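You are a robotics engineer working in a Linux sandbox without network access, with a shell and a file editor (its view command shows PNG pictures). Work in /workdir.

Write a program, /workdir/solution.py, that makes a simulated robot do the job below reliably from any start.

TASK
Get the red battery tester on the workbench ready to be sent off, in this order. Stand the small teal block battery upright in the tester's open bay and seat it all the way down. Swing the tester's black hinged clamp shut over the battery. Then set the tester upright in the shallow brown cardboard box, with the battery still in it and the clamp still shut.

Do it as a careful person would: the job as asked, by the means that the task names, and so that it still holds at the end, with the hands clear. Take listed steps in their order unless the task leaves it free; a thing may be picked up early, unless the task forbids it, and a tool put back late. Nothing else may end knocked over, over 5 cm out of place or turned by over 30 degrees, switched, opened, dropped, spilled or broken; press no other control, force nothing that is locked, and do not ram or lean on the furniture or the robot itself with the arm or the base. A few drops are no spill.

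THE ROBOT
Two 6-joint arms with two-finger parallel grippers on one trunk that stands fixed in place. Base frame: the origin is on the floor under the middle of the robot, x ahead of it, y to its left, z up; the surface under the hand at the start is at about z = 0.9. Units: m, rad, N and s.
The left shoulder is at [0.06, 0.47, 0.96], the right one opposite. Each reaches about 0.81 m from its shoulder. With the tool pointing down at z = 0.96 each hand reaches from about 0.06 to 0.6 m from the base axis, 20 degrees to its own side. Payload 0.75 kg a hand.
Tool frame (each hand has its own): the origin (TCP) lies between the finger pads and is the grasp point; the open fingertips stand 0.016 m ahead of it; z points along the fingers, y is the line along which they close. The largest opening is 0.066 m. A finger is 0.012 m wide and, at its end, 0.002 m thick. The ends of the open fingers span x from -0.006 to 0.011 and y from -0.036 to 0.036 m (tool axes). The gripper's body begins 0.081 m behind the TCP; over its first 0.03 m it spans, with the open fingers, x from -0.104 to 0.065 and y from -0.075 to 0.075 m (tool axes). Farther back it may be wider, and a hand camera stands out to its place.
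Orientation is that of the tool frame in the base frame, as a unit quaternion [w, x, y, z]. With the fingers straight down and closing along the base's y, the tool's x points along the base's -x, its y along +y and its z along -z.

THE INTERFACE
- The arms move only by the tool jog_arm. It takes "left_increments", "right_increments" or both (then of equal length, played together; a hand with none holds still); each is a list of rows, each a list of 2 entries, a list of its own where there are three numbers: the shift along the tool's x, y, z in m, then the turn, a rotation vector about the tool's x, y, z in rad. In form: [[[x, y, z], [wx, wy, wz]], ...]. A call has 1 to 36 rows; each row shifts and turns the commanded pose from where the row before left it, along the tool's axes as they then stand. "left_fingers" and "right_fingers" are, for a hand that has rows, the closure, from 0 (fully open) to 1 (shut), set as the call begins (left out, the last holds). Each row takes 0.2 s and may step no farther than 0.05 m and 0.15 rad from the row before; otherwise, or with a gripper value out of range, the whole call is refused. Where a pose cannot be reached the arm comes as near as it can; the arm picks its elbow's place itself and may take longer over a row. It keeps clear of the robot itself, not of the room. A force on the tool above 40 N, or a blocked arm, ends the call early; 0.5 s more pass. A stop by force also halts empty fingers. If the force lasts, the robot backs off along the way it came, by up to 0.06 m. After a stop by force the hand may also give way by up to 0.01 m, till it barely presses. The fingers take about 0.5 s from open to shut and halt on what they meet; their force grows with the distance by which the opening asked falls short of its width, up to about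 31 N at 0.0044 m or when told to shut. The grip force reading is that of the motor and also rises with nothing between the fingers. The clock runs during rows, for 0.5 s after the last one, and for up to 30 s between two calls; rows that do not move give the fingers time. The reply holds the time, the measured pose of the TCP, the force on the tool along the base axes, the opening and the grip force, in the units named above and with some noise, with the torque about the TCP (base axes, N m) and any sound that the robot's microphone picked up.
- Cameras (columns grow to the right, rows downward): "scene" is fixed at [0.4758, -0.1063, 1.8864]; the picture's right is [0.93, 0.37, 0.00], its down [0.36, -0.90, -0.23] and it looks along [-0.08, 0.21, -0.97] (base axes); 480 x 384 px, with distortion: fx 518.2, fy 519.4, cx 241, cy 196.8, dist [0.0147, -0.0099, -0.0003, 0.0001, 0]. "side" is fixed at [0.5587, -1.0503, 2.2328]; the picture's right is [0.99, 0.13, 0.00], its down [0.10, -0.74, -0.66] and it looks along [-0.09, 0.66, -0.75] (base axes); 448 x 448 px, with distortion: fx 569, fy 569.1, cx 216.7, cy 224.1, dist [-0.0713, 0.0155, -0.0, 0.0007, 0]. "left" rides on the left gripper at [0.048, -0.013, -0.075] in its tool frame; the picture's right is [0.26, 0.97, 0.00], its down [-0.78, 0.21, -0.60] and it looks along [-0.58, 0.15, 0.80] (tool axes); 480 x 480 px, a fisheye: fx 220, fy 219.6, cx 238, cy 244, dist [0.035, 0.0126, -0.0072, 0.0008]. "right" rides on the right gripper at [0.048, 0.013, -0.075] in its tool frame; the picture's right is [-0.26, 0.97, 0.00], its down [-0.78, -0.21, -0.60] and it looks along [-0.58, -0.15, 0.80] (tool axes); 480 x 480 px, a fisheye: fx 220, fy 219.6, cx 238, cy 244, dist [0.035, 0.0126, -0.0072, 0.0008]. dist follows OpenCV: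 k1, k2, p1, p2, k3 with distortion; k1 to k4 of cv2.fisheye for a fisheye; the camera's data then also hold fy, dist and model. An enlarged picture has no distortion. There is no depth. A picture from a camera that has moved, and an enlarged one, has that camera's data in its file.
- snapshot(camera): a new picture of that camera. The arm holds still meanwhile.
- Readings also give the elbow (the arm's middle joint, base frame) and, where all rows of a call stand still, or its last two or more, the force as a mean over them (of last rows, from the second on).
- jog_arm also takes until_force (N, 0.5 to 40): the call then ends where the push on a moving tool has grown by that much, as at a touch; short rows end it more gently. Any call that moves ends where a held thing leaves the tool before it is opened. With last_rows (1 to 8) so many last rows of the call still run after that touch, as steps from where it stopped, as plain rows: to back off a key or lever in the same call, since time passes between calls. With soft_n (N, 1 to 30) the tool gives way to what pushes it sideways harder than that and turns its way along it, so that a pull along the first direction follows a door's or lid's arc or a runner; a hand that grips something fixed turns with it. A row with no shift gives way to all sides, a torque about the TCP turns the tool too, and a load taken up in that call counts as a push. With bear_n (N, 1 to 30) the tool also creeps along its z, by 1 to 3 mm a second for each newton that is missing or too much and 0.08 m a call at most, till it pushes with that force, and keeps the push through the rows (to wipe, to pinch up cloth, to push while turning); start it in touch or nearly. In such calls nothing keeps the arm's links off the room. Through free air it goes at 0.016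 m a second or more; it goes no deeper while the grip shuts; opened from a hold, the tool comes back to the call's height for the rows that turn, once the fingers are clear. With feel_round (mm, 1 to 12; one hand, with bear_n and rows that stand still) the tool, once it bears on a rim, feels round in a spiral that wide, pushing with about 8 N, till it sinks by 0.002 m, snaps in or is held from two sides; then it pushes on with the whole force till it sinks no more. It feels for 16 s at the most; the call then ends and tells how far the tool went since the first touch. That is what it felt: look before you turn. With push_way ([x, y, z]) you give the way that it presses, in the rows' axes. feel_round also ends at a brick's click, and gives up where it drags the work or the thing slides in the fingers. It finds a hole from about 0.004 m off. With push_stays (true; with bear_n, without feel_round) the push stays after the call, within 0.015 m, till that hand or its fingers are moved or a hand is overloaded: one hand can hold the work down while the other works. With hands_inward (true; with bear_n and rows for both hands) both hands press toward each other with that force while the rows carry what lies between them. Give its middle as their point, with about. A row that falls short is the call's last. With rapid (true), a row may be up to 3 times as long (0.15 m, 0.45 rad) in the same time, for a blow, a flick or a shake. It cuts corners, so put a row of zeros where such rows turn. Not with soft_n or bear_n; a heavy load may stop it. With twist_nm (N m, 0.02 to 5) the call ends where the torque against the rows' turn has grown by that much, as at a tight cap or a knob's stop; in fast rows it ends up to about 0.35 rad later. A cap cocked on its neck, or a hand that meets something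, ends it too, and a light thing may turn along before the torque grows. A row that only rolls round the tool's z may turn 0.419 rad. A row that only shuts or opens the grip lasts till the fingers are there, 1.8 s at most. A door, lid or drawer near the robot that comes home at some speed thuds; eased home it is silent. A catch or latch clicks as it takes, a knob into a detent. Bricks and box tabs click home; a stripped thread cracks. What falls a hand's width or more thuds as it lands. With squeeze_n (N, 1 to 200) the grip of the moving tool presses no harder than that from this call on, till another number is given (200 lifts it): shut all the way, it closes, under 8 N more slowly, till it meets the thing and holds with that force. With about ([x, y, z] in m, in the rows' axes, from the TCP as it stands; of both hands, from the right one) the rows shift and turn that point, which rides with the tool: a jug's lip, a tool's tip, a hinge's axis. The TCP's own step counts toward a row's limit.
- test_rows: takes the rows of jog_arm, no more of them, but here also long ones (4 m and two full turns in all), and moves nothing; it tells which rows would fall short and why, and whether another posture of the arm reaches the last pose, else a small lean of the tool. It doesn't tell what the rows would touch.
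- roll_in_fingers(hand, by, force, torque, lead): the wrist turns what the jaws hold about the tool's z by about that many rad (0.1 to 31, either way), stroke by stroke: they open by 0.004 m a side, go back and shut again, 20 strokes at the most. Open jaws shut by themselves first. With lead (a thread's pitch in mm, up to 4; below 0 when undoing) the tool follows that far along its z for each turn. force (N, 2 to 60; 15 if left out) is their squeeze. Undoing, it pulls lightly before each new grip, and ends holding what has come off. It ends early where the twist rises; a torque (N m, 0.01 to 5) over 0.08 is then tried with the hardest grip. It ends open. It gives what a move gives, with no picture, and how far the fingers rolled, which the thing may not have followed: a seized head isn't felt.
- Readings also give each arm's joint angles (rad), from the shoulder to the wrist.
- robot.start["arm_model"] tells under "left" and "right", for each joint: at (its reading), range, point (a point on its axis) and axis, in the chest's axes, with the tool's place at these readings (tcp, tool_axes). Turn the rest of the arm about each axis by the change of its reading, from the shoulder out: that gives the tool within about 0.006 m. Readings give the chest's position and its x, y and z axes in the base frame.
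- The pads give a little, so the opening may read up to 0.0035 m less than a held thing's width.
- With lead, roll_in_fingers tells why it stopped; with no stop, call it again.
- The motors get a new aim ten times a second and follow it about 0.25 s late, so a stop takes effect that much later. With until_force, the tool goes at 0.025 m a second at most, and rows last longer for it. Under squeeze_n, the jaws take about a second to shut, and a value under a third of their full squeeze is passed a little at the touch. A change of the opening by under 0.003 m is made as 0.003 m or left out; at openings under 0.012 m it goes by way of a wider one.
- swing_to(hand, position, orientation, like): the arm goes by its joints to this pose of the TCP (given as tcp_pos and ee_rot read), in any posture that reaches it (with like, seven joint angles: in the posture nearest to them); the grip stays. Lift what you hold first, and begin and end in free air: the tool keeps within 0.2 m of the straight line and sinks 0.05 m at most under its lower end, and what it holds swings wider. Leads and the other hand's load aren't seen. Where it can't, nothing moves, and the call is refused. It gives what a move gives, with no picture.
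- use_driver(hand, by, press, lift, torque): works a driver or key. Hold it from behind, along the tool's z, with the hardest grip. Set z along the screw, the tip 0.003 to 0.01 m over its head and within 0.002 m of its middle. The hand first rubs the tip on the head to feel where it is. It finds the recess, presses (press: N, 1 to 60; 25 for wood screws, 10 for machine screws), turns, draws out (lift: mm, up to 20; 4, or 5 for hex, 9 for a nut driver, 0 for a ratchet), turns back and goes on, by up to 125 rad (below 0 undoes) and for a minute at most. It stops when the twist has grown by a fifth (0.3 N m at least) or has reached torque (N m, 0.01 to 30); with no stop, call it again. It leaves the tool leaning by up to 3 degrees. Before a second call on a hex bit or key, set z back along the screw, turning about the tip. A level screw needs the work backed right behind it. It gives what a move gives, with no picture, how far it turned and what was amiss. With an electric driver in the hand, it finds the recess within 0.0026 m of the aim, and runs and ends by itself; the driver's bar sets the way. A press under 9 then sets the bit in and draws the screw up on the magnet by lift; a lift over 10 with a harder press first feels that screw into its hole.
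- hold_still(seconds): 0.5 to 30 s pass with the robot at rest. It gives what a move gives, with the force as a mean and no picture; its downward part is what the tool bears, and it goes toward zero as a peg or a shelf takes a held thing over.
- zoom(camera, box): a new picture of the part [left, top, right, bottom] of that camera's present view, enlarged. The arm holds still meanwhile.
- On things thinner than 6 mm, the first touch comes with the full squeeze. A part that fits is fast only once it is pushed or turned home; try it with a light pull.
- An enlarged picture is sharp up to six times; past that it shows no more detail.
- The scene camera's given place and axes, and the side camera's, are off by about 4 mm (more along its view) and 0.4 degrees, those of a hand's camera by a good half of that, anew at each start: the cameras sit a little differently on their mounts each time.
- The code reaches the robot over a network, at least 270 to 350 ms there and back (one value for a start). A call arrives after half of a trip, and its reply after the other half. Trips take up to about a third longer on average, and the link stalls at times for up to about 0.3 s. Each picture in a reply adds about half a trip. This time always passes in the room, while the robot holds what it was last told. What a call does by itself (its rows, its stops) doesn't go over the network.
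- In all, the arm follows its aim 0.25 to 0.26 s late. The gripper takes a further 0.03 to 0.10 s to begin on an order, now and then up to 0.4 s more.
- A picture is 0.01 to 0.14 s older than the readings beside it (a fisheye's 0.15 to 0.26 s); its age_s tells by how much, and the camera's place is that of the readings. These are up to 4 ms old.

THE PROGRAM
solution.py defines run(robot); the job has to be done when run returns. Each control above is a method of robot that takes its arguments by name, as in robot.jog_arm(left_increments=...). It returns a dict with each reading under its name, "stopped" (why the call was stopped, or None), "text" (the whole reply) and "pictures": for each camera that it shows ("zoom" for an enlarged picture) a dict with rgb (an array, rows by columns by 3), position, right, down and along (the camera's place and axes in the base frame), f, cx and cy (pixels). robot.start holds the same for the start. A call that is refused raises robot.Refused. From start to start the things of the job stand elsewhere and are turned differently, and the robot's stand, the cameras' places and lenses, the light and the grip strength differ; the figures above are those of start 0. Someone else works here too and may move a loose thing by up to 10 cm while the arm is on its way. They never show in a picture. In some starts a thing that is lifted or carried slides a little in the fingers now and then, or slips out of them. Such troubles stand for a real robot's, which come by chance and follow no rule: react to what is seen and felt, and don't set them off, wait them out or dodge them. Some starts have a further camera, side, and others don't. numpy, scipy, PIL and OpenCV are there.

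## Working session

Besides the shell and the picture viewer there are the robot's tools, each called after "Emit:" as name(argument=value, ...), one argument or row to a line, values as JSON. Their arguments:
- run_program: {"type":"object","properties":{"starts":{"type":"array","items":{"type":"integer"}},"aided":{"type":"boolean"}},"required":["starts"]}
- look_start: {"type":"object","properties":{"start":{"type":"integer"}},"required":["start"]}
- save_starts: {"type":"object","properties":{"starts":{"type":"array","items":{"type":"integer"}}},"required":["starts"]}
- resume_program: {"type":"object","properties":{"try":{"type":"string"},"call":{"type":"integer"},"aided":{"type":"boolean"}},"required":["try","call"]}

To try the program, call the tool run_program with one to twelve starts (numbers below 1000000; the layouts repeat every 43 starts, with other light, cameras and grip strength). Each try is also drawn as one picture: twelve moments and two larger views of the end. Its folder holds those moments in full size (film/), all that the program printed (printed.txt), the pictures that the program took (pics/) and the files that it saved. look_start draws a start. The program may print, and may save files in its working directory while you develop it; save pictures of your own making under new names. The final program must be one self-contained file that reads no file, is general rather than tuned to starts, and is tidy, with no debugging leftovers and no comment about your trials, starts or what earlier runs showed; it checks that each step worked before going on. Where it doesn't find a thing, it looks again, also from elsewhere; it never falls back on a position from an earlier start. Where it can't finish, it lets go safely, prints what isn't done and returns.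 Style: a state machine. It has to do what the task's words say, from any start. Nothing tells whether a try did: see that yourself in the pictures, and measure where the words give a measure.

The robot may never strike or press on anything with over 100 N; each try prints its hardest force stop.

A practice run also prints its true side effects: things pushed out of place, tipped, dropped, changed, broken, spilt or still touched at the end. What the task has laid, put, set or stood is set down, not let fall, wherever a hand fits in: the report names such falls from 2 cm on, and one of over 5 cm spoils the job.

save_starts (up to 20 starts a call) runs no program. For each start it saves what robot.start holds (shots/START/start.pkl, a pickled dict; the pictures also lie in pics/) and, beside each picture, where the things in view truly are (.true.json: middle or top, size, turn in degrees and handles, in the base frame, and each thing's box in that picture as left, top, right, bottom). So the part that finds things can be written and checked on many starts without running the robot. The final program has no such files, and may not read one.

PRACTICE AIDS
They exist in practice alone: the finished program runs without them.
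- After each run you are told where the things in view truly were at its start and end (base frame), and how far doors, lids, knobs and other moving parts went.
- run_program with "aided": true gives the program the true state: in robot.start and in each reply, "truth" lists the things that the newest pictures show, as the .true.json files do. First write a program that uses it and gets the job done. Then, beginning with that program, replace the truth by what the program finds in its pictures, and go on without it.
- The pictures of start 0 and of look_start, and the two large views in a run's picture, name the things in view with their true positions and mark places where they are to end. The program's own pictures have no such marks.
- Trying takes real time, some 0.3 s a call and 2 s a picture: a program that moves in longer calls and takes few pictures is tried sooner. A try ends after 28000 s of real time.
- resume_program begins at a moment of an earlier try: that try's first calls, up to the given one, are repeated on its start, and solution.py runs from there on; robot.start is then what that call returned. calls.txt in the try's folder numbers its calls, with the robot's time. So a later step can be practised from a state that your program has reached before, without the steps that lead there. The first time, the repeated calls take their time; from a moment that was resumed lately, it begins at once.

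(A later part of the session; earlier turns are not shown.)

```bash
cd /workdir; cat src/d_plan.py
```

```text
# ---------------------------------------------------------------- keeping clear

def skin(cuboid, spacing):
    """Points spread over a cuboid's surface."""
    axes = [np.linspace(low, high, int((high - low) / spacing) + 2) for low, high in cuboid.T]
    points = np.stack(np.meshgrid(*axes), -1).reshape(-1, 3)
    return points[(np.isclose(points, cuboid[0]) | np.isclose(points, cuboid[1])).any(1)]


GRIPPER_BLOCKS = [block(-22, 24, -76, 76, -103, -75), block(24, 65, -27, 1, -94, -71),
                  block(-114, -50, -24, 24, -142, -95), block(-40, 32, -40, 40, -135, -86),
                  block(-33, 33, -33, 33, -230, -135)]
GRIPPER_BODY = np.vstack([skin(part, spacing * MM) for part, spacing in zip(GRIPPER_BLOCKS, (16, 14, 18, 25, 40))])
BENCH_TOP = (pose(EYE, (0.6, 0, BENCH)), block(-400, 400, -900, 900, -100, 0))
HOPELESS = 50.0
LIFT, CARRY = 0.015, 0.088


@functools.lru_cache(maxsize=None)
def gripper_points(opening):
    slices = finger_slices(opening)
    slices = np.concatenate([slices, (slices[:, :, :2] + slices[:, :, 2:]) / 2], 2)
    between = [slices[:, :-1] * (1 - share) + slices[:, 1:] * share for share in (0, 1 / 3, 2 / 3)]
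    return np.vstack([np.reshape(between, (-1, 3)), GRIPPER_BODY])


def skin_of(solids):
    return np.vstack([apply(T, skin(cuboid, 16 * MM)) for T, cuboid in solids])


def battery_showing(eye, clamp):
    """The points of a seated battery that show from this place in the tester's frame."""
    solids = tester_solids(HERE, clamp) + [(HERE, grown(BATTERY, -0.3 * MM) + SEAT)]
    return unhidden(skin(BATTERY, 3 * MM) + SEAT, eye, solids)


def clearance(poses, points, solids, most=0.06):
    """For each pose, the least distance of the points that it carries from the solids; negative inside."""
    poses = np.reshape(poses, (-1, 4, 4))
    least, extent = np.full(len(poses), most), np.linalg.norm(points, axis=1).max()
    for T, cuboid in solids:
        local, half = shifted(inverse(T), -cuboid.mean(0)) @ poses, (cuboid[1] - cuboid[0]) / 2
        near = np.linalg.norm(np.maximum(abs(local[:, :3, 3]) - half, 0), axis=1) < extent + least
        beyond = abs(local[near, :3, :3] @ points.T + local[near, :3, 3:]) - half[:, None]
        gaps = np.sqrt((np.maximum(beyond, 0) ** 2).sum(1)) + np.minimum(beyond.max(1), 0)
        least[near] = np.minimum(least[near], gaps.min(1))
    return least


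def shortfall_cost(have, wanted, least):
    return (np.maximum(wanted - have, 0) / (10 * MM)) ** 2 + HOPELESS * (have < least)


# ---------------------------------------------------------------- ways to do each step

def tip_at(point, heading, tilt):
    """The tool's pose with its fingertips at the point."""
    axes = tool_axes(heading, tilt)
    return pose(axes, point - axes @ TIP)


def backed(T, distance):
    return shifted(T, -distance * T[:3, 2])


class Way:
    """One way to do a step: the tool's poses in the frame of the thing it works on, and its cost."""

    def __init__(self, poses, opening, cost, width=0.0):
        self.poses, self.opening, self.cost, self.width = np.array(poses), opening, cost, width

    @property
    def on_collar(self):
        return self.width > 35 * MM

    def gap(self, frame, solids):
        return clearance(frame @ self.poses, gripper_points(self.opening), solids).min()


def grip_way(grip, opening, cost, width):
    return Way([backed(grip, 0.05), backed(grip, 0.022), grip], opening, cost, width)


def views(point, distance, cost_of):
    """Ways to look at a point; cost_of rates the heading and the tilt."""
    return [Way([tip_at(point, heading, tilt) @ pose(EYE, (-0.018, 0, -distance))], WIDEST, cost_of(heading, tilt))
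            for heading in np.arange(0, 360, 20) * DEG for tilt in np.array([5, 20, 35, 50]) * DEG]


def tester_grips(clamp):
    """Grips across the post from behind, across the bay's collar, or across the collar and the post.

    The collar is low, so that a tester that slides in the fingers is soon lost from it.
    """
    ways = [grip_way(tip_at(np.array([34, 43, 48]) * MM, -90 * DEG, tilt * DEG), 46 * MM, abs(tilt - 50) / 10, 24 * MM)
            for tilt in (44, 48, 52, 56)]
    for (x, y, heading, cost), tilt in itertools.product(
            ((34, 20, 90, 0.5), (34, 23, -90, 0.8), (33, 29, 0, 1.5), (34, 29, 180, 1.7)), np.arange(0, 56, 5) * DEG):
        grip = tip_at(np.array([x, y, 34 + 6 * np.sin(tilt)]) * MM, heading * DEG, tilt)
        ways.append(grip_way(grip, 56 * MM if heading % 180 else 53 * MM, cost + (tilt / (50 * DEG)) ** 2, 40.5 * MM))
    gaps = [way.gap(HERE, clamp_solids(clamp)) for way in ways]
    for way, gap in zip(ways, gaps):
        way.cost += max(8 * MM - gap, 0) / (3 * MM)
    return [way for way, gap in zip(ways, gaps) if gap > 3 * MM and way.gap(HERE, [(HERE, BUTTON)]) > 4 * MM]


def wall_grips():
    """Grips on a wall of the empty bay, for a tester that stands too close to something for any other."""
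    front = [(34 + way * (tilt - 19) / 3, 11, 90 - 90 * way, tilt) for way in (1, -1) for tilt in range(25, 46, 5)]
    sides = [(x, 25 + tilt / 6, 90, tilt) for x in (16, 52) for tilt in range(10, 26, 5)]
    return [grip_way(tip_at(np.array([x, y, 35 + 6 * np.sin(tilt * DEG)]) * MM, heading * DEG, tilt * DEG),
                     20 * MM, 8.0, 4.2 * MM) for x, y, heading, tilt in front + sides]


def battery_grip(heading, tilt, depth=23 * MM):
    """A grip in the battery's frame; a heading along its y takes it by the narrow faces."""
    grip = tip_at(np.array([0, 0, BATTERY[1, 2] - depth]) + rot_z(heading)[:, 0] * 2 * MM * np.sin(tilt), heading, tilt)
    width = 2 * abs(grip[:3, 1]) @ BATTERY[1]
    return grip_way(grip, round(width + 24 * MM, 3), 0.0, width)


def insertion_way(grip, width, cost=0.0):
    """Brings the battery, held with this grip, over the bay and down into it, and draws back."""
    seated = shifted(grip, SEAT)
    above = shifted(seated, 0.03 * UP)
    front = shifted(above, np.cross(grip[:3, 1], UP) * -0.03 + 0.018 * UP)
    return Way([front, above, seated, backed(seated, 0.045)], round(width + 8 * MM, 3), cost, width)


def insertions():
    ways = []
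    for heading, tilts, depth, cost in ((90, range(15, 51, 5), 24.5, 0.0), (0, range(30, 51, 5), 13, 7.0),
                                        (180, range(30, 51, 5), 13, 7.5)):
        for tilt in np.array(tilts) * DEG:
            take = battery_grip(heading * DEG, tilt, depth * MM)
            ways.append(insertion_way(take.poses[-1], take.width, cost + ((tilt - 25 * DEG) / (20 * DEG)) ** 2))
            ways[-1].take = take
    return ways


def clamp_pushes():
    """Ways to lay the inside of one open finger behind the clamp and draw it along its arc."""
    ways = []
    for side, skew, tilt in itertools.product((1, -1), np.arange(-40, 41, 20) * DEG, np.arange(15, 61, 15) * DEG):
        axes = tool_axes(np.arctan2(np.sin(skew), side * np.cos(skew)), tilt)
        pad = TIP + [0, side * WIDEST / 2, -12 * MM]
        lead = 4 * MM + 9 * MM * abs(np.tan(skew))
        spots = [apply(clamp_frame(angle * DEG), [0, -50 * MM, 0]) + [0, lead + extra * MM, 0]
                 for angle, extra in ((115, 20), (115, 0), (100, 0), (85, 0), (70, 0), (55, 0), (42, 0))]
        poses = [pose(axes, spot - axes @ pad) for spot in spots]
        way = Way([backed(poses[0], 0.05)] + poses + [backed(poses[-1], 0.05)], WIDEST,
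                  (skew / (35 * DEG)) ** 2 + (tilt / (40 * DEG) - 1) ** 2 + (tilt > 50 * DEG))
        if (Way(way.poses[:2], WIDEST, 0).gap(HERE, tester_solids(HERE, CLAMP_OPEN)) > 5 * MM
                and way.gap(HERE, tester_solids(HERE, 0.0)) > 8 * MM):
            ways.append(way)
    return ways


def clamp_pulls(clamp):
    """Ways to pinch the clamp's tab where it stands at this angle and draw it open."""
    ways, pad = [], TIP - 7 * MM * UP
    spots = [apply(clamp_frame(angle), [0, -55 * MM, -MM]) for angle in np.linspace(clamp, 105 * DEG, 8)]
    for heading, tilt in ((90, 0), (90, 15), (90, 30), (90, 45), (-90, 0), (-90, 10)):
        axes = tool_axes(heading * DEG, tilt * DEG)
        poses = [pose(axes, spot - axes @ pad) for spot in spots]
        ways.append(Way([backed(poses[0], 0.05), backed(poses[0], 0.022), *poses, backed(poses[-1], 0.03)], 44 * MM,
                        (tilt / 30 - 1) ** 2))
    return ways


# ---------------------------------------------------------------- planning

class Scene:
    """What is known of the things on the bench."""

    def __init__(self):
        self.tester = self.battery = self.box = None
        self.clamp, self.loaded = CLAMP_OPEN, False
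        self.others = []

    @property
    def shut(self):
        return self.clamp < 9 * DEG

    @property
    def barred(self):
        """Whether the clamp stands in the battery's way."""
        return not self.loaded and self.clamp < 85 * DEG

    def in_box(self, points, margin=0.0):
        return self.box is not None and (abs(apply(inverse(self.box), points)[..., :2]) < BOX[1, :2] - margin).all()

    def floor_under(self, T):
        return BENCH + BOX_FLOOR * self.in_box(T[:3, 3])

    def floors_near(self, T):
        """The heights above the bench at which the battery may rest about here."""
        near_tester = (abs((inverse(self.tester) @ T)[:2, 3]) < CASE[1, :2] + 0.025).all()
        return [self.floor_under(T) - BENCH] + [self.tester[2, 3] + CASE[1, 2] - BENCH] * int(near_tester)

    def shape(self, name, T=HERE):
        if name == "battery":
            return [(T, BATTERY)]
        return tester_solids(T, self.clamp) + [(T, BATTERY + SEAT)] * self.loaded

    def solids(self, *leave_out):
        solids = self.others + ([] if self.box is None else box_solids(self.box))
        for name, T in (("tester", self.tester), ("battery", None if self.loaded else self.battery)):
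            if T is not None and name not in leave_out:
                solids = solids + self.shape(name, T)
        return solids


class Planner:
    """Chooses among the ways by what the arm reaches and what stands about."""

    def __init__(self, hand, scene):
        self.hand, self.scene = hand, scene
        self.least_gap, self.least_room = 6 * MM, 9 * MM
        self.insertions, self.pushes = insertions(), clamp_pushes()
        self.shut_grips, self.open_grips = tester_grips(0.0), tester_grips(CLAMP_OPEN)
        self.battery_grips = [battery_grip(heading * DEG, tilt * DEG)
                              for heading in (0, 90, 180, 270) for tilt in range(-130, 131, 10)]
        self.open_views = views(np.array([15, 20, 45]) * MM, 0.145,
                                lambda heading, tilt: 1 - np.sin(heading) + (tilt / 0.5 - 1) ** 2)
        self.shut_views = views(np.array([15, 10, 45]) * MM, 0.145,
                                lambda heading, tilt: 3 * np.sin(heading) ** 2 + (tilt / 0.3 - 2) ** 2)
        self.battery_views = views(np.zeros(3), 0.12, lambda heading, tilt: (wrap(heading) / 1.5) ** 2 + tilt)
        self.top_views = views(np.zeros(3), 0.06, lambda heading, tilt: wrap(heading) ** 2 + tilt)
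        self.box_views = views(np.zeros(3), 0.36, lambda heading, tilt: wrap(heading) ** 2 + (tilt / 0.6 - 1) ** 2)

    def pose_costs(self, poses):
        """The cost of tool poses by the arm's reach and by how low the gripper's body comes."""
        body = np.vstack([corners(part) for part in GRIPPER_BLOCKS[:3]])
        lowest = (poses[..., 2, :3] @ body.T).min(-1) + poses[..., 2, 3] - BENCH
        awkward = (poses[..., 2, 2] > -np.cos(62 * DEG)) | (abs(poses[..., 2, 1]) > 0.3)
        return (shortfall_cost(self.hand.room(poses), 30 * MM, self.least_room)
                + shortfall_cost(lowest, 35 * MM, 10 * MM) + 2 * HOPELESS * awkward)

    def gap_cost(self, way, frame, solids):
        return shortfall_cost(way.gap(frame, solids), 24 * MM, self.least_gap)

    def costs(self, ways, frames):
        """For each frame and way, its cost without regard to what stands about."""
        poses = np.reshape(frames, (-1, 1, 1, 4, 4)) @ np.array([way.poses for way in ways])
        return self.pose_costs(poses).max(-1) + [way.cost for way in ways]

    def full_costs(self, ways, frame, solids):
        return self.costs(ways, frame)[0] + [self.gap_cost(way, frame, solids) for way in ways]

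    def best(self, ways, frame, solids, extra=0.0):
        """The cheapest way, with its cost."""
        costs = self.costs(ways, frame)[0] + extra
        choice, least = None, np.inf
        for index in np.argsort(costs):
            if costs[index] >= least:
                break
            cost = costs[index] + self.gap_cost(ways[index], frame, solids)
            if cost < least:
                choice, least = ways[index], cost
        return choice, least

    def facing(self, point):
        """A frame at the point with its x pointing away from the shoulder."""
        return pose(rot_z(self.hand.reach.bearing(point)), point)

    def resting_place(self, way):
        """The best place in the box for the tester when it is held in this way, with its cost."""
        box, yaws = self.scene.box, np.arange(0, 360, 10) * DEG
        spots, costs = [], []
        for yaw, margins in itertools.product(yaws, itertools.product((0.016, 0.025, 0.04, 0.06), repeat=2)):
            room = BOX[1, :2] - BOX_WALL - abs(rot_z(yaw)[:2, :2]) @ CASE[1, :2] - margins
            T = flat_pose(0, 0, yaw, BOX_FLOOR)
            spots += [shifted(T, [*(room * signs), 0]) for signs in itertools.product((-1, 1), repeat=2)]
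            costs += [sum((max(0.04 - margin, 0) / 0.018) ** 2 for margin in margins)] * 4
        spots = box @ np.array(spots)
        raised = np.array([way.poses[0], way.poses[-1], shifted(way.poses[-1], CARRY * UP)])
        costs = costs + self.pose_costs(spots[:, None] @ raised).max(-1)
        choice, least, solids = None, np.inf, box_solids(box) + self.scene.others
        for index in np.argsort(costs)[:100]:
            if costs[index] >= least:
                break
            cost = costs[index] + self.gap_cost(way, spots[index], solids)
            if cost < least:
                choice, least = spots[index], cost
        return choice, least

    def shifting_grips(self):
        if self.scene.shut:
            return self.shut_grips
        return self.open_grips + ([] if self.scene.loaded else wall_grips())

    def boxing_costs(self):
        """The lift over the box's wall is worth turning the tester for the surer grip, once its clamp is shut."""
        risk = 20 if self.scene.shut else 2.5
        return np.array([self.resting_place(way)[1] + risk * way.on_collar for way in self.shut_grips])

    def taking_costs(self):
        return self.full_costs([way.take for way in self.insertions], self.scene.battery, self.scene.solids("battery"))

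    def tester_steps(self):
        """For each step still to be done on the tester, its ways and what each of them entails elsewhere."""
        if self.scene.barred:
            return [(clamp_pulls(self.scene.clamp), 0.0)]
        steps = [(self.shut_grips, self.boxing_costs())]
        if not self.scene.shut:
            steps.append((self.pushes, 0.0))
        if not self.scene.loaded:
            steps.append((self.insertions, np.minimum(self.taking_costs(), 4.0)))
        return steps

    def battery_steps(self):
        inserting = self.full_costs(self.insertions, self.scene.tester, self.scene.solids("tester", "battery"))
        return [([way.take for way in self.insertions], inserting - inserting.min())]

    def raising_steps(self):
        """A lying battery is stood up with a grip that suits it both lying and standing."""
        spots = [self.facing(self.scene.battery[:3, 3] * [1, 1, 0] + BENCH * UP) @ pose(rot_z(yaw))
                 for yaw in np.arange(0, 360, 15) * DEG]
        return [(self.battery_grips, self.costs(self.battery_grips, spots).min(0))]

    def outlook(self, name, steps, place):
        """The cost of these steps when the thing stands at this place, and of getting at the battery then."""
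        scene = self.scene
        cost = sum(self.best(ways, place, scene.solids(name), extra)[1] for ways, extra in steps)
        if name == "tester" and not scene.loaded:
            solids = scene.solids("tester", "battery") + scene.shape(name, place)
            cost += self.best(self.battery_grips, scene.battery, solids)[1]
        return cost

    def shift(self, name, grips, steps, rest, limit):
        """The best way to put a thing elsewhere on the bench before these steps: grip and place, or None."""
        now, solids = getattr(self.scene, name), self.scene.solids(name)
        taking = self.full_costs(grips, now, solids)
        grips, taking = [way for way, cost in zip(grips, taking) if cost < HOPELESS], taking[taking < HOPELESS]
        places = np.array([flat_pose(now[0, 3] + dx, now[1, 3] + dy, yaw) @ rest
                           for yaw in np.arange(0, 360, 15) * DEG
                           for dx, dy in itertools.product(np.arange(-6, 7) * 0.03, repeat=2)])
        points = skin_of(self.scene.shape(name))
        edge = 0.04 + abs(points[:, 0]).max()
        places = places[on_bench(places[:, 0, 3] - edge, places[:, 1, 3]) & (places[:, 0, 3] < 0.68)
                        & (self.hand.reach.distance(places[:, :3, 3]) < 0.62)]
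        places = places[np.array([not self.scene.in_box(T[:3, 3]) for T in places], bool)]
        costs = shortfall_cost(clearance(places, points, solids), 35 * MM, 12 * MM)
        places, costs = places[costs < HOPELESS], costs[costs < HOPELESS]
        if not grips or not len(places):
            return None
        turns = np.arccos(np.clip((np.trace(now[:3, :3].T @ places[:, :3, :3], 0, 1, 2) - 1) / 2, -1, 1))
        costs += np.linalg.norm(places[:, :3, 3] - now[:3, 3], axis=1) / 0.15 + (turns / 2) ** 2
        putting = (self.costs(grips, places) + taking).min(1)
        rough = costs + np.where(putting < HOPELESS, putting, np.inf)
        rough += sum((self.costs(ways, places) + extra).min(1) for ways, extra in steps)
        choice = None
        for index in np.argsort(rough)[:60]:
            if rough[index] >= limit:
                break
            grip, own = self.best(grips, places[index], solids, taking)
            cost = own + costs[index] + self.outlook(name, steps, places[index])
            if own < HOPELESS and cost < limit:
                choice, limit = (grip, places[index]), cost
        return choice

    def retreat(self):
        """A pose a little back and up from the hand's, as far as the arm reaches."""
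        start = self.hand.pose
        ends = np.array([shifted(backed(start, back), rise * UP) for back, rise in
                         ((0.05, 0.01), (0.035, 0.02), (0.035, 0.005), (0.02, 0.02), (0.0, 0.03), (0.0, 0.0))])
        return ends[np.argmax(np.minimum(self.hand.room(ends), 8 * MM))]

    def route_options(self, start, goal, points):
        """Straight on, up and over, and round the side."""
        reach = self.hand.reach

        def over(T, height, pull=0.0):
            rise = max(BENCH + height - apply(T, points)[:, 2].min(), 0)
            return shifted(T, rise * UP - min(pull, rise) * rot_z(reach.bearing(T[:3, 3]))[:, 0])

        yield [goal]
        for height, pull in itertools.product((LIFT, 0.03, 0.05, CARRY + 0.005, 0.13, 0.175), (0, 0.03, 0.08)):
            yield [over(start, height, pull), over(goal, height, pull), goal]
        for height, pull in itertools.product((0.11, 0.175), (0, 0.05)):
            yield [backed(start, 0.05), over(backed(start, 0.05), height, pull), over(goal, height, pull), goal]
        for height in (LIFT, 0.03, 0.06, CARRY + 0.005):
            between = reach.path(over(start, height), over(goal, height), 0.01, 0.05)
            for way, distance in itertools.product(np.arange(8) * np.pi / 4, (0.06, 0.13)):
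                aside = over(shifted(between[len(between) // 2], distance * rot_z(way)[:, 0]), height)
                yield [over(start, height), aside, over(goal, height), goal]

    def route(self, goal, points, solids, loaded=False):
        """Poses through which the hand, with these points riding on it, gets to the goal most safely."""
        start, choice, least = self.hand.pose, None, HOPELESS
        for vias in self.route_options(start, goal, points):
            poses = [start]
            for T in vias:
                poses += self.hand.reach.path(poses[-1], T, 0.015, 0.12)
            poses = np.array(poses)
            along = np.r_[0, np.cumsum(np.linalg.norm(np.diff(poses[:, :3, 3], axis=0), axis=1))]
            rooms = self.hand.room(poses)
            cost = 4 * shortfall_cost(rooms, min(rooms[0], rooms[-1], 25 * MM), min(rooms[0], rooms[-1], 4 * MM) - MM).max()
            cost += along[-1] / 0.2 + loaded * (poses[:, 2, 3].max() - BENCH) / 0.04
            if cost < least:
                gaps = clearance(poses, points, solids)
                wanted = np.minimum(25 * MM, np.minimum(gaps[0] + 0.4 * along, gaps[-1] + 0.4 * (along[-1] - along)))
                cost += 4 * shortfall_cost(gaps, wanted, np.minimum(wanted - 8 * MM, 3 * MM)).max()
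            if cost < least:
                choice, least = vias, cost
        if choice is None:
            raise Trouble("no clear way for the hand")
        return choice
```

```bash
cd /workdir; sed -n 1,290p src/e_job.py
```

```text
# ---------------------------------------------------------------- the job

LIGHT_GRIP, FULL_GRIP = 4, 200


class State(enum.Enum):
    CLEAR_RIGHT_ARM = enum.auto()
    SURVEY = enum.auto()
    INSPECT = enum.auto()
    DECIDE = enum.auto()
    SHIFT = enum.auto()
    OPEN_CLAMP = enum.auto()
    TAKE_BATTERY = enum.auto()
    SEAT_BATTERY = enum.auto()
    SHUT_CLAMP = enum.auto()
    TAKE_TESTER = enum.auto()
    BOX_TESTER = enum.auto()
    LET_GO = enum.auto()
    WITHDRAW = enum.auto()
    END = enum.auto()


class Load:
    """The thing in the fingers: how it was gripped, where it stood and its pose between the pads."""

    def __init__(self, name, way, origin, tool):
        self.name, self.way, self.origin, self.tries = name, way, origin, 0
        held, planned = inverse(tool) @ origin, inverse(way.poses[-1])
        self.held = pose(rot(np.cross(held[:3, :3] @ planned[1, :3], EYE[1]))) @ held
        self.held[1, 3] = planned[1, 3]
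        self.first_axes = self.held[:3, :3]

    @property
    def stance(self):
        """Its pose between the pads once it stands; a tester that hangs askew turns back as it is set down."""
        if self.name == "battery":
            return self.held
        return pose(self.first_axes, TIP - self.first_axes @ apply(inverse(self.held), TIP))


class Job:
    """The state machine. Each state is the method of its name and returns the next state."""

    MOST_TROUBLES = 12
    MOST_SHIFTS = 8

    def __init__(self, robot):
        self.robot, self.hand, self.scene = robot, Hand(robot), Scene()
        self.planner = Planner(self.hand, self.scene)
        self.previous = self.load = self.plan = self.boxed = None
        self.troubles, self.shifts = [], 0

    def run(self):
        state = State.CLEAR_RIGHT_ARM
        while state is not State.END:
            try:
                self.previous, state = state, getattr(self, state.name.lower())()
            except Exception as trouble:
                self.troubles.append(str(trouble))
                print(f"{state.name}: {trouble}")
                hopeless = state is State.WITHDRAW or len(self.troubles) > self.MOST_TROUBLES + 4
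                state = State.END if hopeless else State.LET_GO
        print("Not done: " + "; ".join(self.left_to_do()) if self.left_to_do() else "Done.")

    def left_to_do(self):
        steps = (("seating the battery in the bay", self.scene.loaded), ("shutting the clamp", self.scene.shut),
                 ("setting the tester in the box", self.boxed))
        return [step for step, done in steps if not done]

    # ------------------------------------------------------------ states

    def clear_right_arm(self):
        """The left hand does the work, so the right one waits in front of its own shoulder."""
        spot = self.hand.reach.shoulder * [1, -1, 1] + [0.23, 0, 0.21]
        if np.linalg.norm(spot - self.robot.start["right_tcp_pos"]) > 0.08:
            self.robot.swing_to(hand="right", position=spot.tolist(), orientation=[0, 0, 1, 0],
                                like=list(self.robot.start["right_joint angles"]))
        return State.SURVEY

    def survey(self):
        """Finds the tester, the box, the battery and whatever else stands about."""
        hand, scene = self.hand, self.scene
        self.travel(self.lookout(len(self.troubles)), WIDEST)
        fixed = [self.snapshot(camera) for camera in ("scene", "side") if camera in self.robot.start["pictures"]]
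        wide = [hand.look()]
        fits = [search_tester(picture, scene.clamp, scene.loaded) for picture in fixed + wide]
        fit = max(filter(None, fits), key=lambda found: found.share * min(found.count, 120), default=None)
        if fit is None or fit.share < 0.4:
            raise Trouble("the tester was not found")
        scene.tester, scene.battery = self.upright(fit.pose), None
        hand.calibration.begin_stay()
        self.face_tester()
        fit = self.inspect_here()
        if fits[0] is not None and fits[0].share > 0.7 and gap_between(fits[0].pose, scene.tester)[0] < 0.03:
            self.note_tester(fit, fits[0].pose)
        wide = [hand.update_place(wide[0]), hand.look()]
        self.face(self.planner.box_views, self.planner.facing(search_box(fixed[:1] + wide)[0][:3, 3]))
        wide.append(hand.look())
        scene.box, score = search_box(fixed[:1] + wide)
        if score < 0.2:
            raise Trouble("the box was not found")
        scene.tester = self.upright(scene.tester)
        if not scene.loaded:
            self.find_battery(battery_spots(fixed[:1] + wide))
            wide.append(hand.look())
        self.find_others(fixed[:1] + wide)
        self.note_boxed()
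        return State.DECIDE

    def inspect(self):
        """Looks at the tester to check that the last step has had its effect."""
        scene = self.scene
        self.face_tester()
        self.inspect_here()
        self.note_boxed()
        if not scene.loaded and scene.battery is None:
            raise Trouble("the battery is not seated in the bay")
        if self.previous is State.OPEN_CLAMP and scene.barred:
            raise Trouble("the clamp has not opened")
        if self.previous is State.SHUT_CLAMP and not scene.shut:
            raise Trouble("the clamp has not shut")
        if self.previous is State.BOX_TESTER and not self.boxed:
            raise Trouble("the tester is not in the box")
        return State.DECIDE

    def decide(self):
        """Chooses the next step, and first turns or shifts a thing that stands awkwardly for the arm."""
        scene, planner = self.scene, self.planner
        if not self.left_to_do():
            return State.WITHDRAW
        if self.plan_shift("tester", planner.shifting_grips(), planner.tester_steps()):
            return State.SHIFT
        if scene.barred:
            return State.OPEN_CLAMP
        if scene.loaded:
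            return State.TAKE_TESTER if scene.shut else State.SHUT_CLAMP
        if lean_of(scene.battery) > 45 * DEG:
            lying = levelled(pose(scene.battery[:3, :3]), 0.0)
            if self.plan_shift("battery", planner.battery_grips, planner.raising_steps(), lying):
                return State.SHIFT
        if self.plan_shift("battery", planner.battery_grips, planner.battery_steps()):
            return State.SHIFT
        return State.TAKE_BATTERY

    def shift(self):
        name, grip, place = self.plan
        self.shifts += 1
        self.take(name, grip)
        self.put(place)
        if name == "tester":
            return State.INSPECT
        self.find_battery([place[:2, 3]])
        return State.DECIDE

    def open_clamp(self):
        """Opens a clamp that has been knocked shut over the empty bay."""
        hand, scene = self.hand, self.scene
        way = self.choose(clamp_pulls(scene.clamp), scene.tester, scene.solids("tester"))
        self.reach_round("tester", way)
        hand.squeeze(LIGHT_GRIP)
        hand.move(*(scene.tester @ way.poses[3:-1]), step=6 * MM)
        scene.clamp = CLAMP_OPEN
        self.release(way.opening)
        return State.INSPECT

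    def take_battery(self):
        self.plan = self.choose(self.planner.insertions, self.scene.tester, self.scene.solids("tester", "battery"),
                                self.planner.taking_costs())
        self.take("battery", self.plan.take)
        return State.SEAT_BATTERY

    def seat_battery(self):
        """Steers the battery over the bay by what the hand's camera shows of both, and lowers it home."""
        hand, scene, load = self.hand, self.scene, self.load

        def way():
            return insertion_way(inverse(load.held), load.way.width)

        def steer(height, within):
            for _ in range(4):
                target = shifted(scene.tester @ way().poses[2], height * UP)
                if hand.is_at(target, within, 5 * MM):
                    return True
                hand.settle(target, within, 3, 5 * MM)
                self.see_both(0.015)
            return hand.is_at(shifted(scene.tester @ way().poses[2], height * UP), 2 * within, 7 * MM)

        self.carry(scene.tester @ way().poses[0] @ load.held)
        self.see_both(0.03)
        for _ in range(3):
            if steer(30 * MM, 3 * MM) and steer(20 * MM, 1.5 * MM):
                if self.lower(scene.tester @ way().poses[2]) < 7 * MM:
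                    self.release(way().opening)
                    scene.battery, scene.loaded = None, True
                    return State.INSPECT
                hand.move(shifted(hand.pose, 0.016 * UP), step=0.01)
                self.see_both(0.015)
        raise Trouble("the battery does not go down into the bay")

    def shut_clamp(self):
        hand, scene = self.hand, self.scene
        way = self.choose(self.planner.pushes, scene.tester, scene.solids("tester"))
        self.travel(scene.tester @ way.poses[0], way.opening)
        self.see_tester(0.03)
        hand.settle(scene.tester @ way.poses[1], 2.5 * MM)
        for part in (way.poses[2:4], way.poses[4:6], way.poses[6:-1]):
            hand.move(*(scene.tester @ part), step=5 * MM)
        hand.move(shifted(scene.tester @ way.poses[-1], 0.015 * UP))
        scene.clamp = 0.0
        return State.INSPECT

    def take_tester(self):
        self.take("tester", self.choose(self.planner.shut_grips, self.scene.tester, self.scene.solids("tester"),
                                        self.planner.boxing_costs()))
        return State.BOX_TESTER

    def box_tester(self):
        """Carries the tester over the box, makes sure that the box is still there and sets it down."""
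        for _ in range(4):
            place, cost = self.planner.resting_place(self.load.way)
            if cost >= HOPELESS:
                raise Trouble("no place in the box is within reach")
            self.carry(shifted(place, CARRY * UP))
            if not self.box_has_moved():
                self.see_load()
                self.put(place)
                return State.INSPECT
        raise Trouble("the box is not seen at rest")

    def let_go(self):
        """After trouble: sets down what is still held, right there if there is room or else where it came from."""
        hand, scene, load = self.hand, self.scene, self.load
        if load is not None and self.holding():
            load.tries += 1
            below = self.upright(hand.pose @ load.stance)
            room = clearance(below, skin_of(scene.shape(load.name)), scene.solids(load.name))[0]
            if load.tries < 3 and (load.name == "battery" or room < 6 * MM or not on_bench(*below[:2, 3])):
                hand.move(shifted(hand.pose, 0.015 * UP), step=0.01)
                self.put(load.origin)
            elif load.tries < 4:
                self.lower(below @ inverse(load.stance))
        if self.load is not None or self.holding():
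            self.release(load.way.opening if load else 0.04)
        else:
            self.draw_back()
        return State.SURVEY if len(self.troubles) < self.MOST_TROUBLES else State.WITHDRAW

    def withdraw(self):
        self.travel(self.lookout(0), WIDEST)
        return State.END

    # ------------------------------------------------------------ choosing

    def choose(self, ways, frame, solids, extra=0.0):
        way, cost = self.planner.best(ways, frame, solids, extra + self.whim(ways))
        if cost >= HOPELESS:
            raise Trouble("no way to do the step from here")
        return way

    def whim(self, ways):
        """Small costs that change with each trouble, so that a step is not tried the same way again."""
        count = len(self.troubles)
        return np.random.default_rng(count).random(len(ways)) * min(count, 3)

    def plan_shift(self, name, grips, steps, rest=HERE):
        """Plans a shift if it eases these steps; where nothing can be done, the margins are narrowed once."""
        planner = self.planner
        cost = planner.outlook(name, steps, getattr(self.scene, name))
        found = self.shifts < self.MOST_SHIFTS and cost > 6 and planner.shift(name, grips, steps, rest, cost - 3)
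        if found:
            self.plan = (name, *found)
        elif cost >= HOPELESS and planner.least_gap:
            planner.least_gap, planner.least_room = 0.0, 5 * MM
            raise Trouble(f"the {name} is hard to get at")
        return bool(found)

    def lookout(self, turn):
        """One of a few poses high over the bench's front edge."""
        bearing = (-0.85, -0.6, -1.05)[turn % 3]
        return pose(tool_axes(bearing + 0.5, 0.2), self.hand.reach.shoulder + rot_z(bearing) @ [0.37, 0, 0.22])

    # ------------------------------------------------------------ seeing

    def snapshot(self, camera):
        return Picture(self.robot.snapshot(camera=camera)["pictures"][camera])

    def upright(self, T):
        return flat_pose(*T[:2, 3], yaw_of(T), self.scene.floor_under(T))
```

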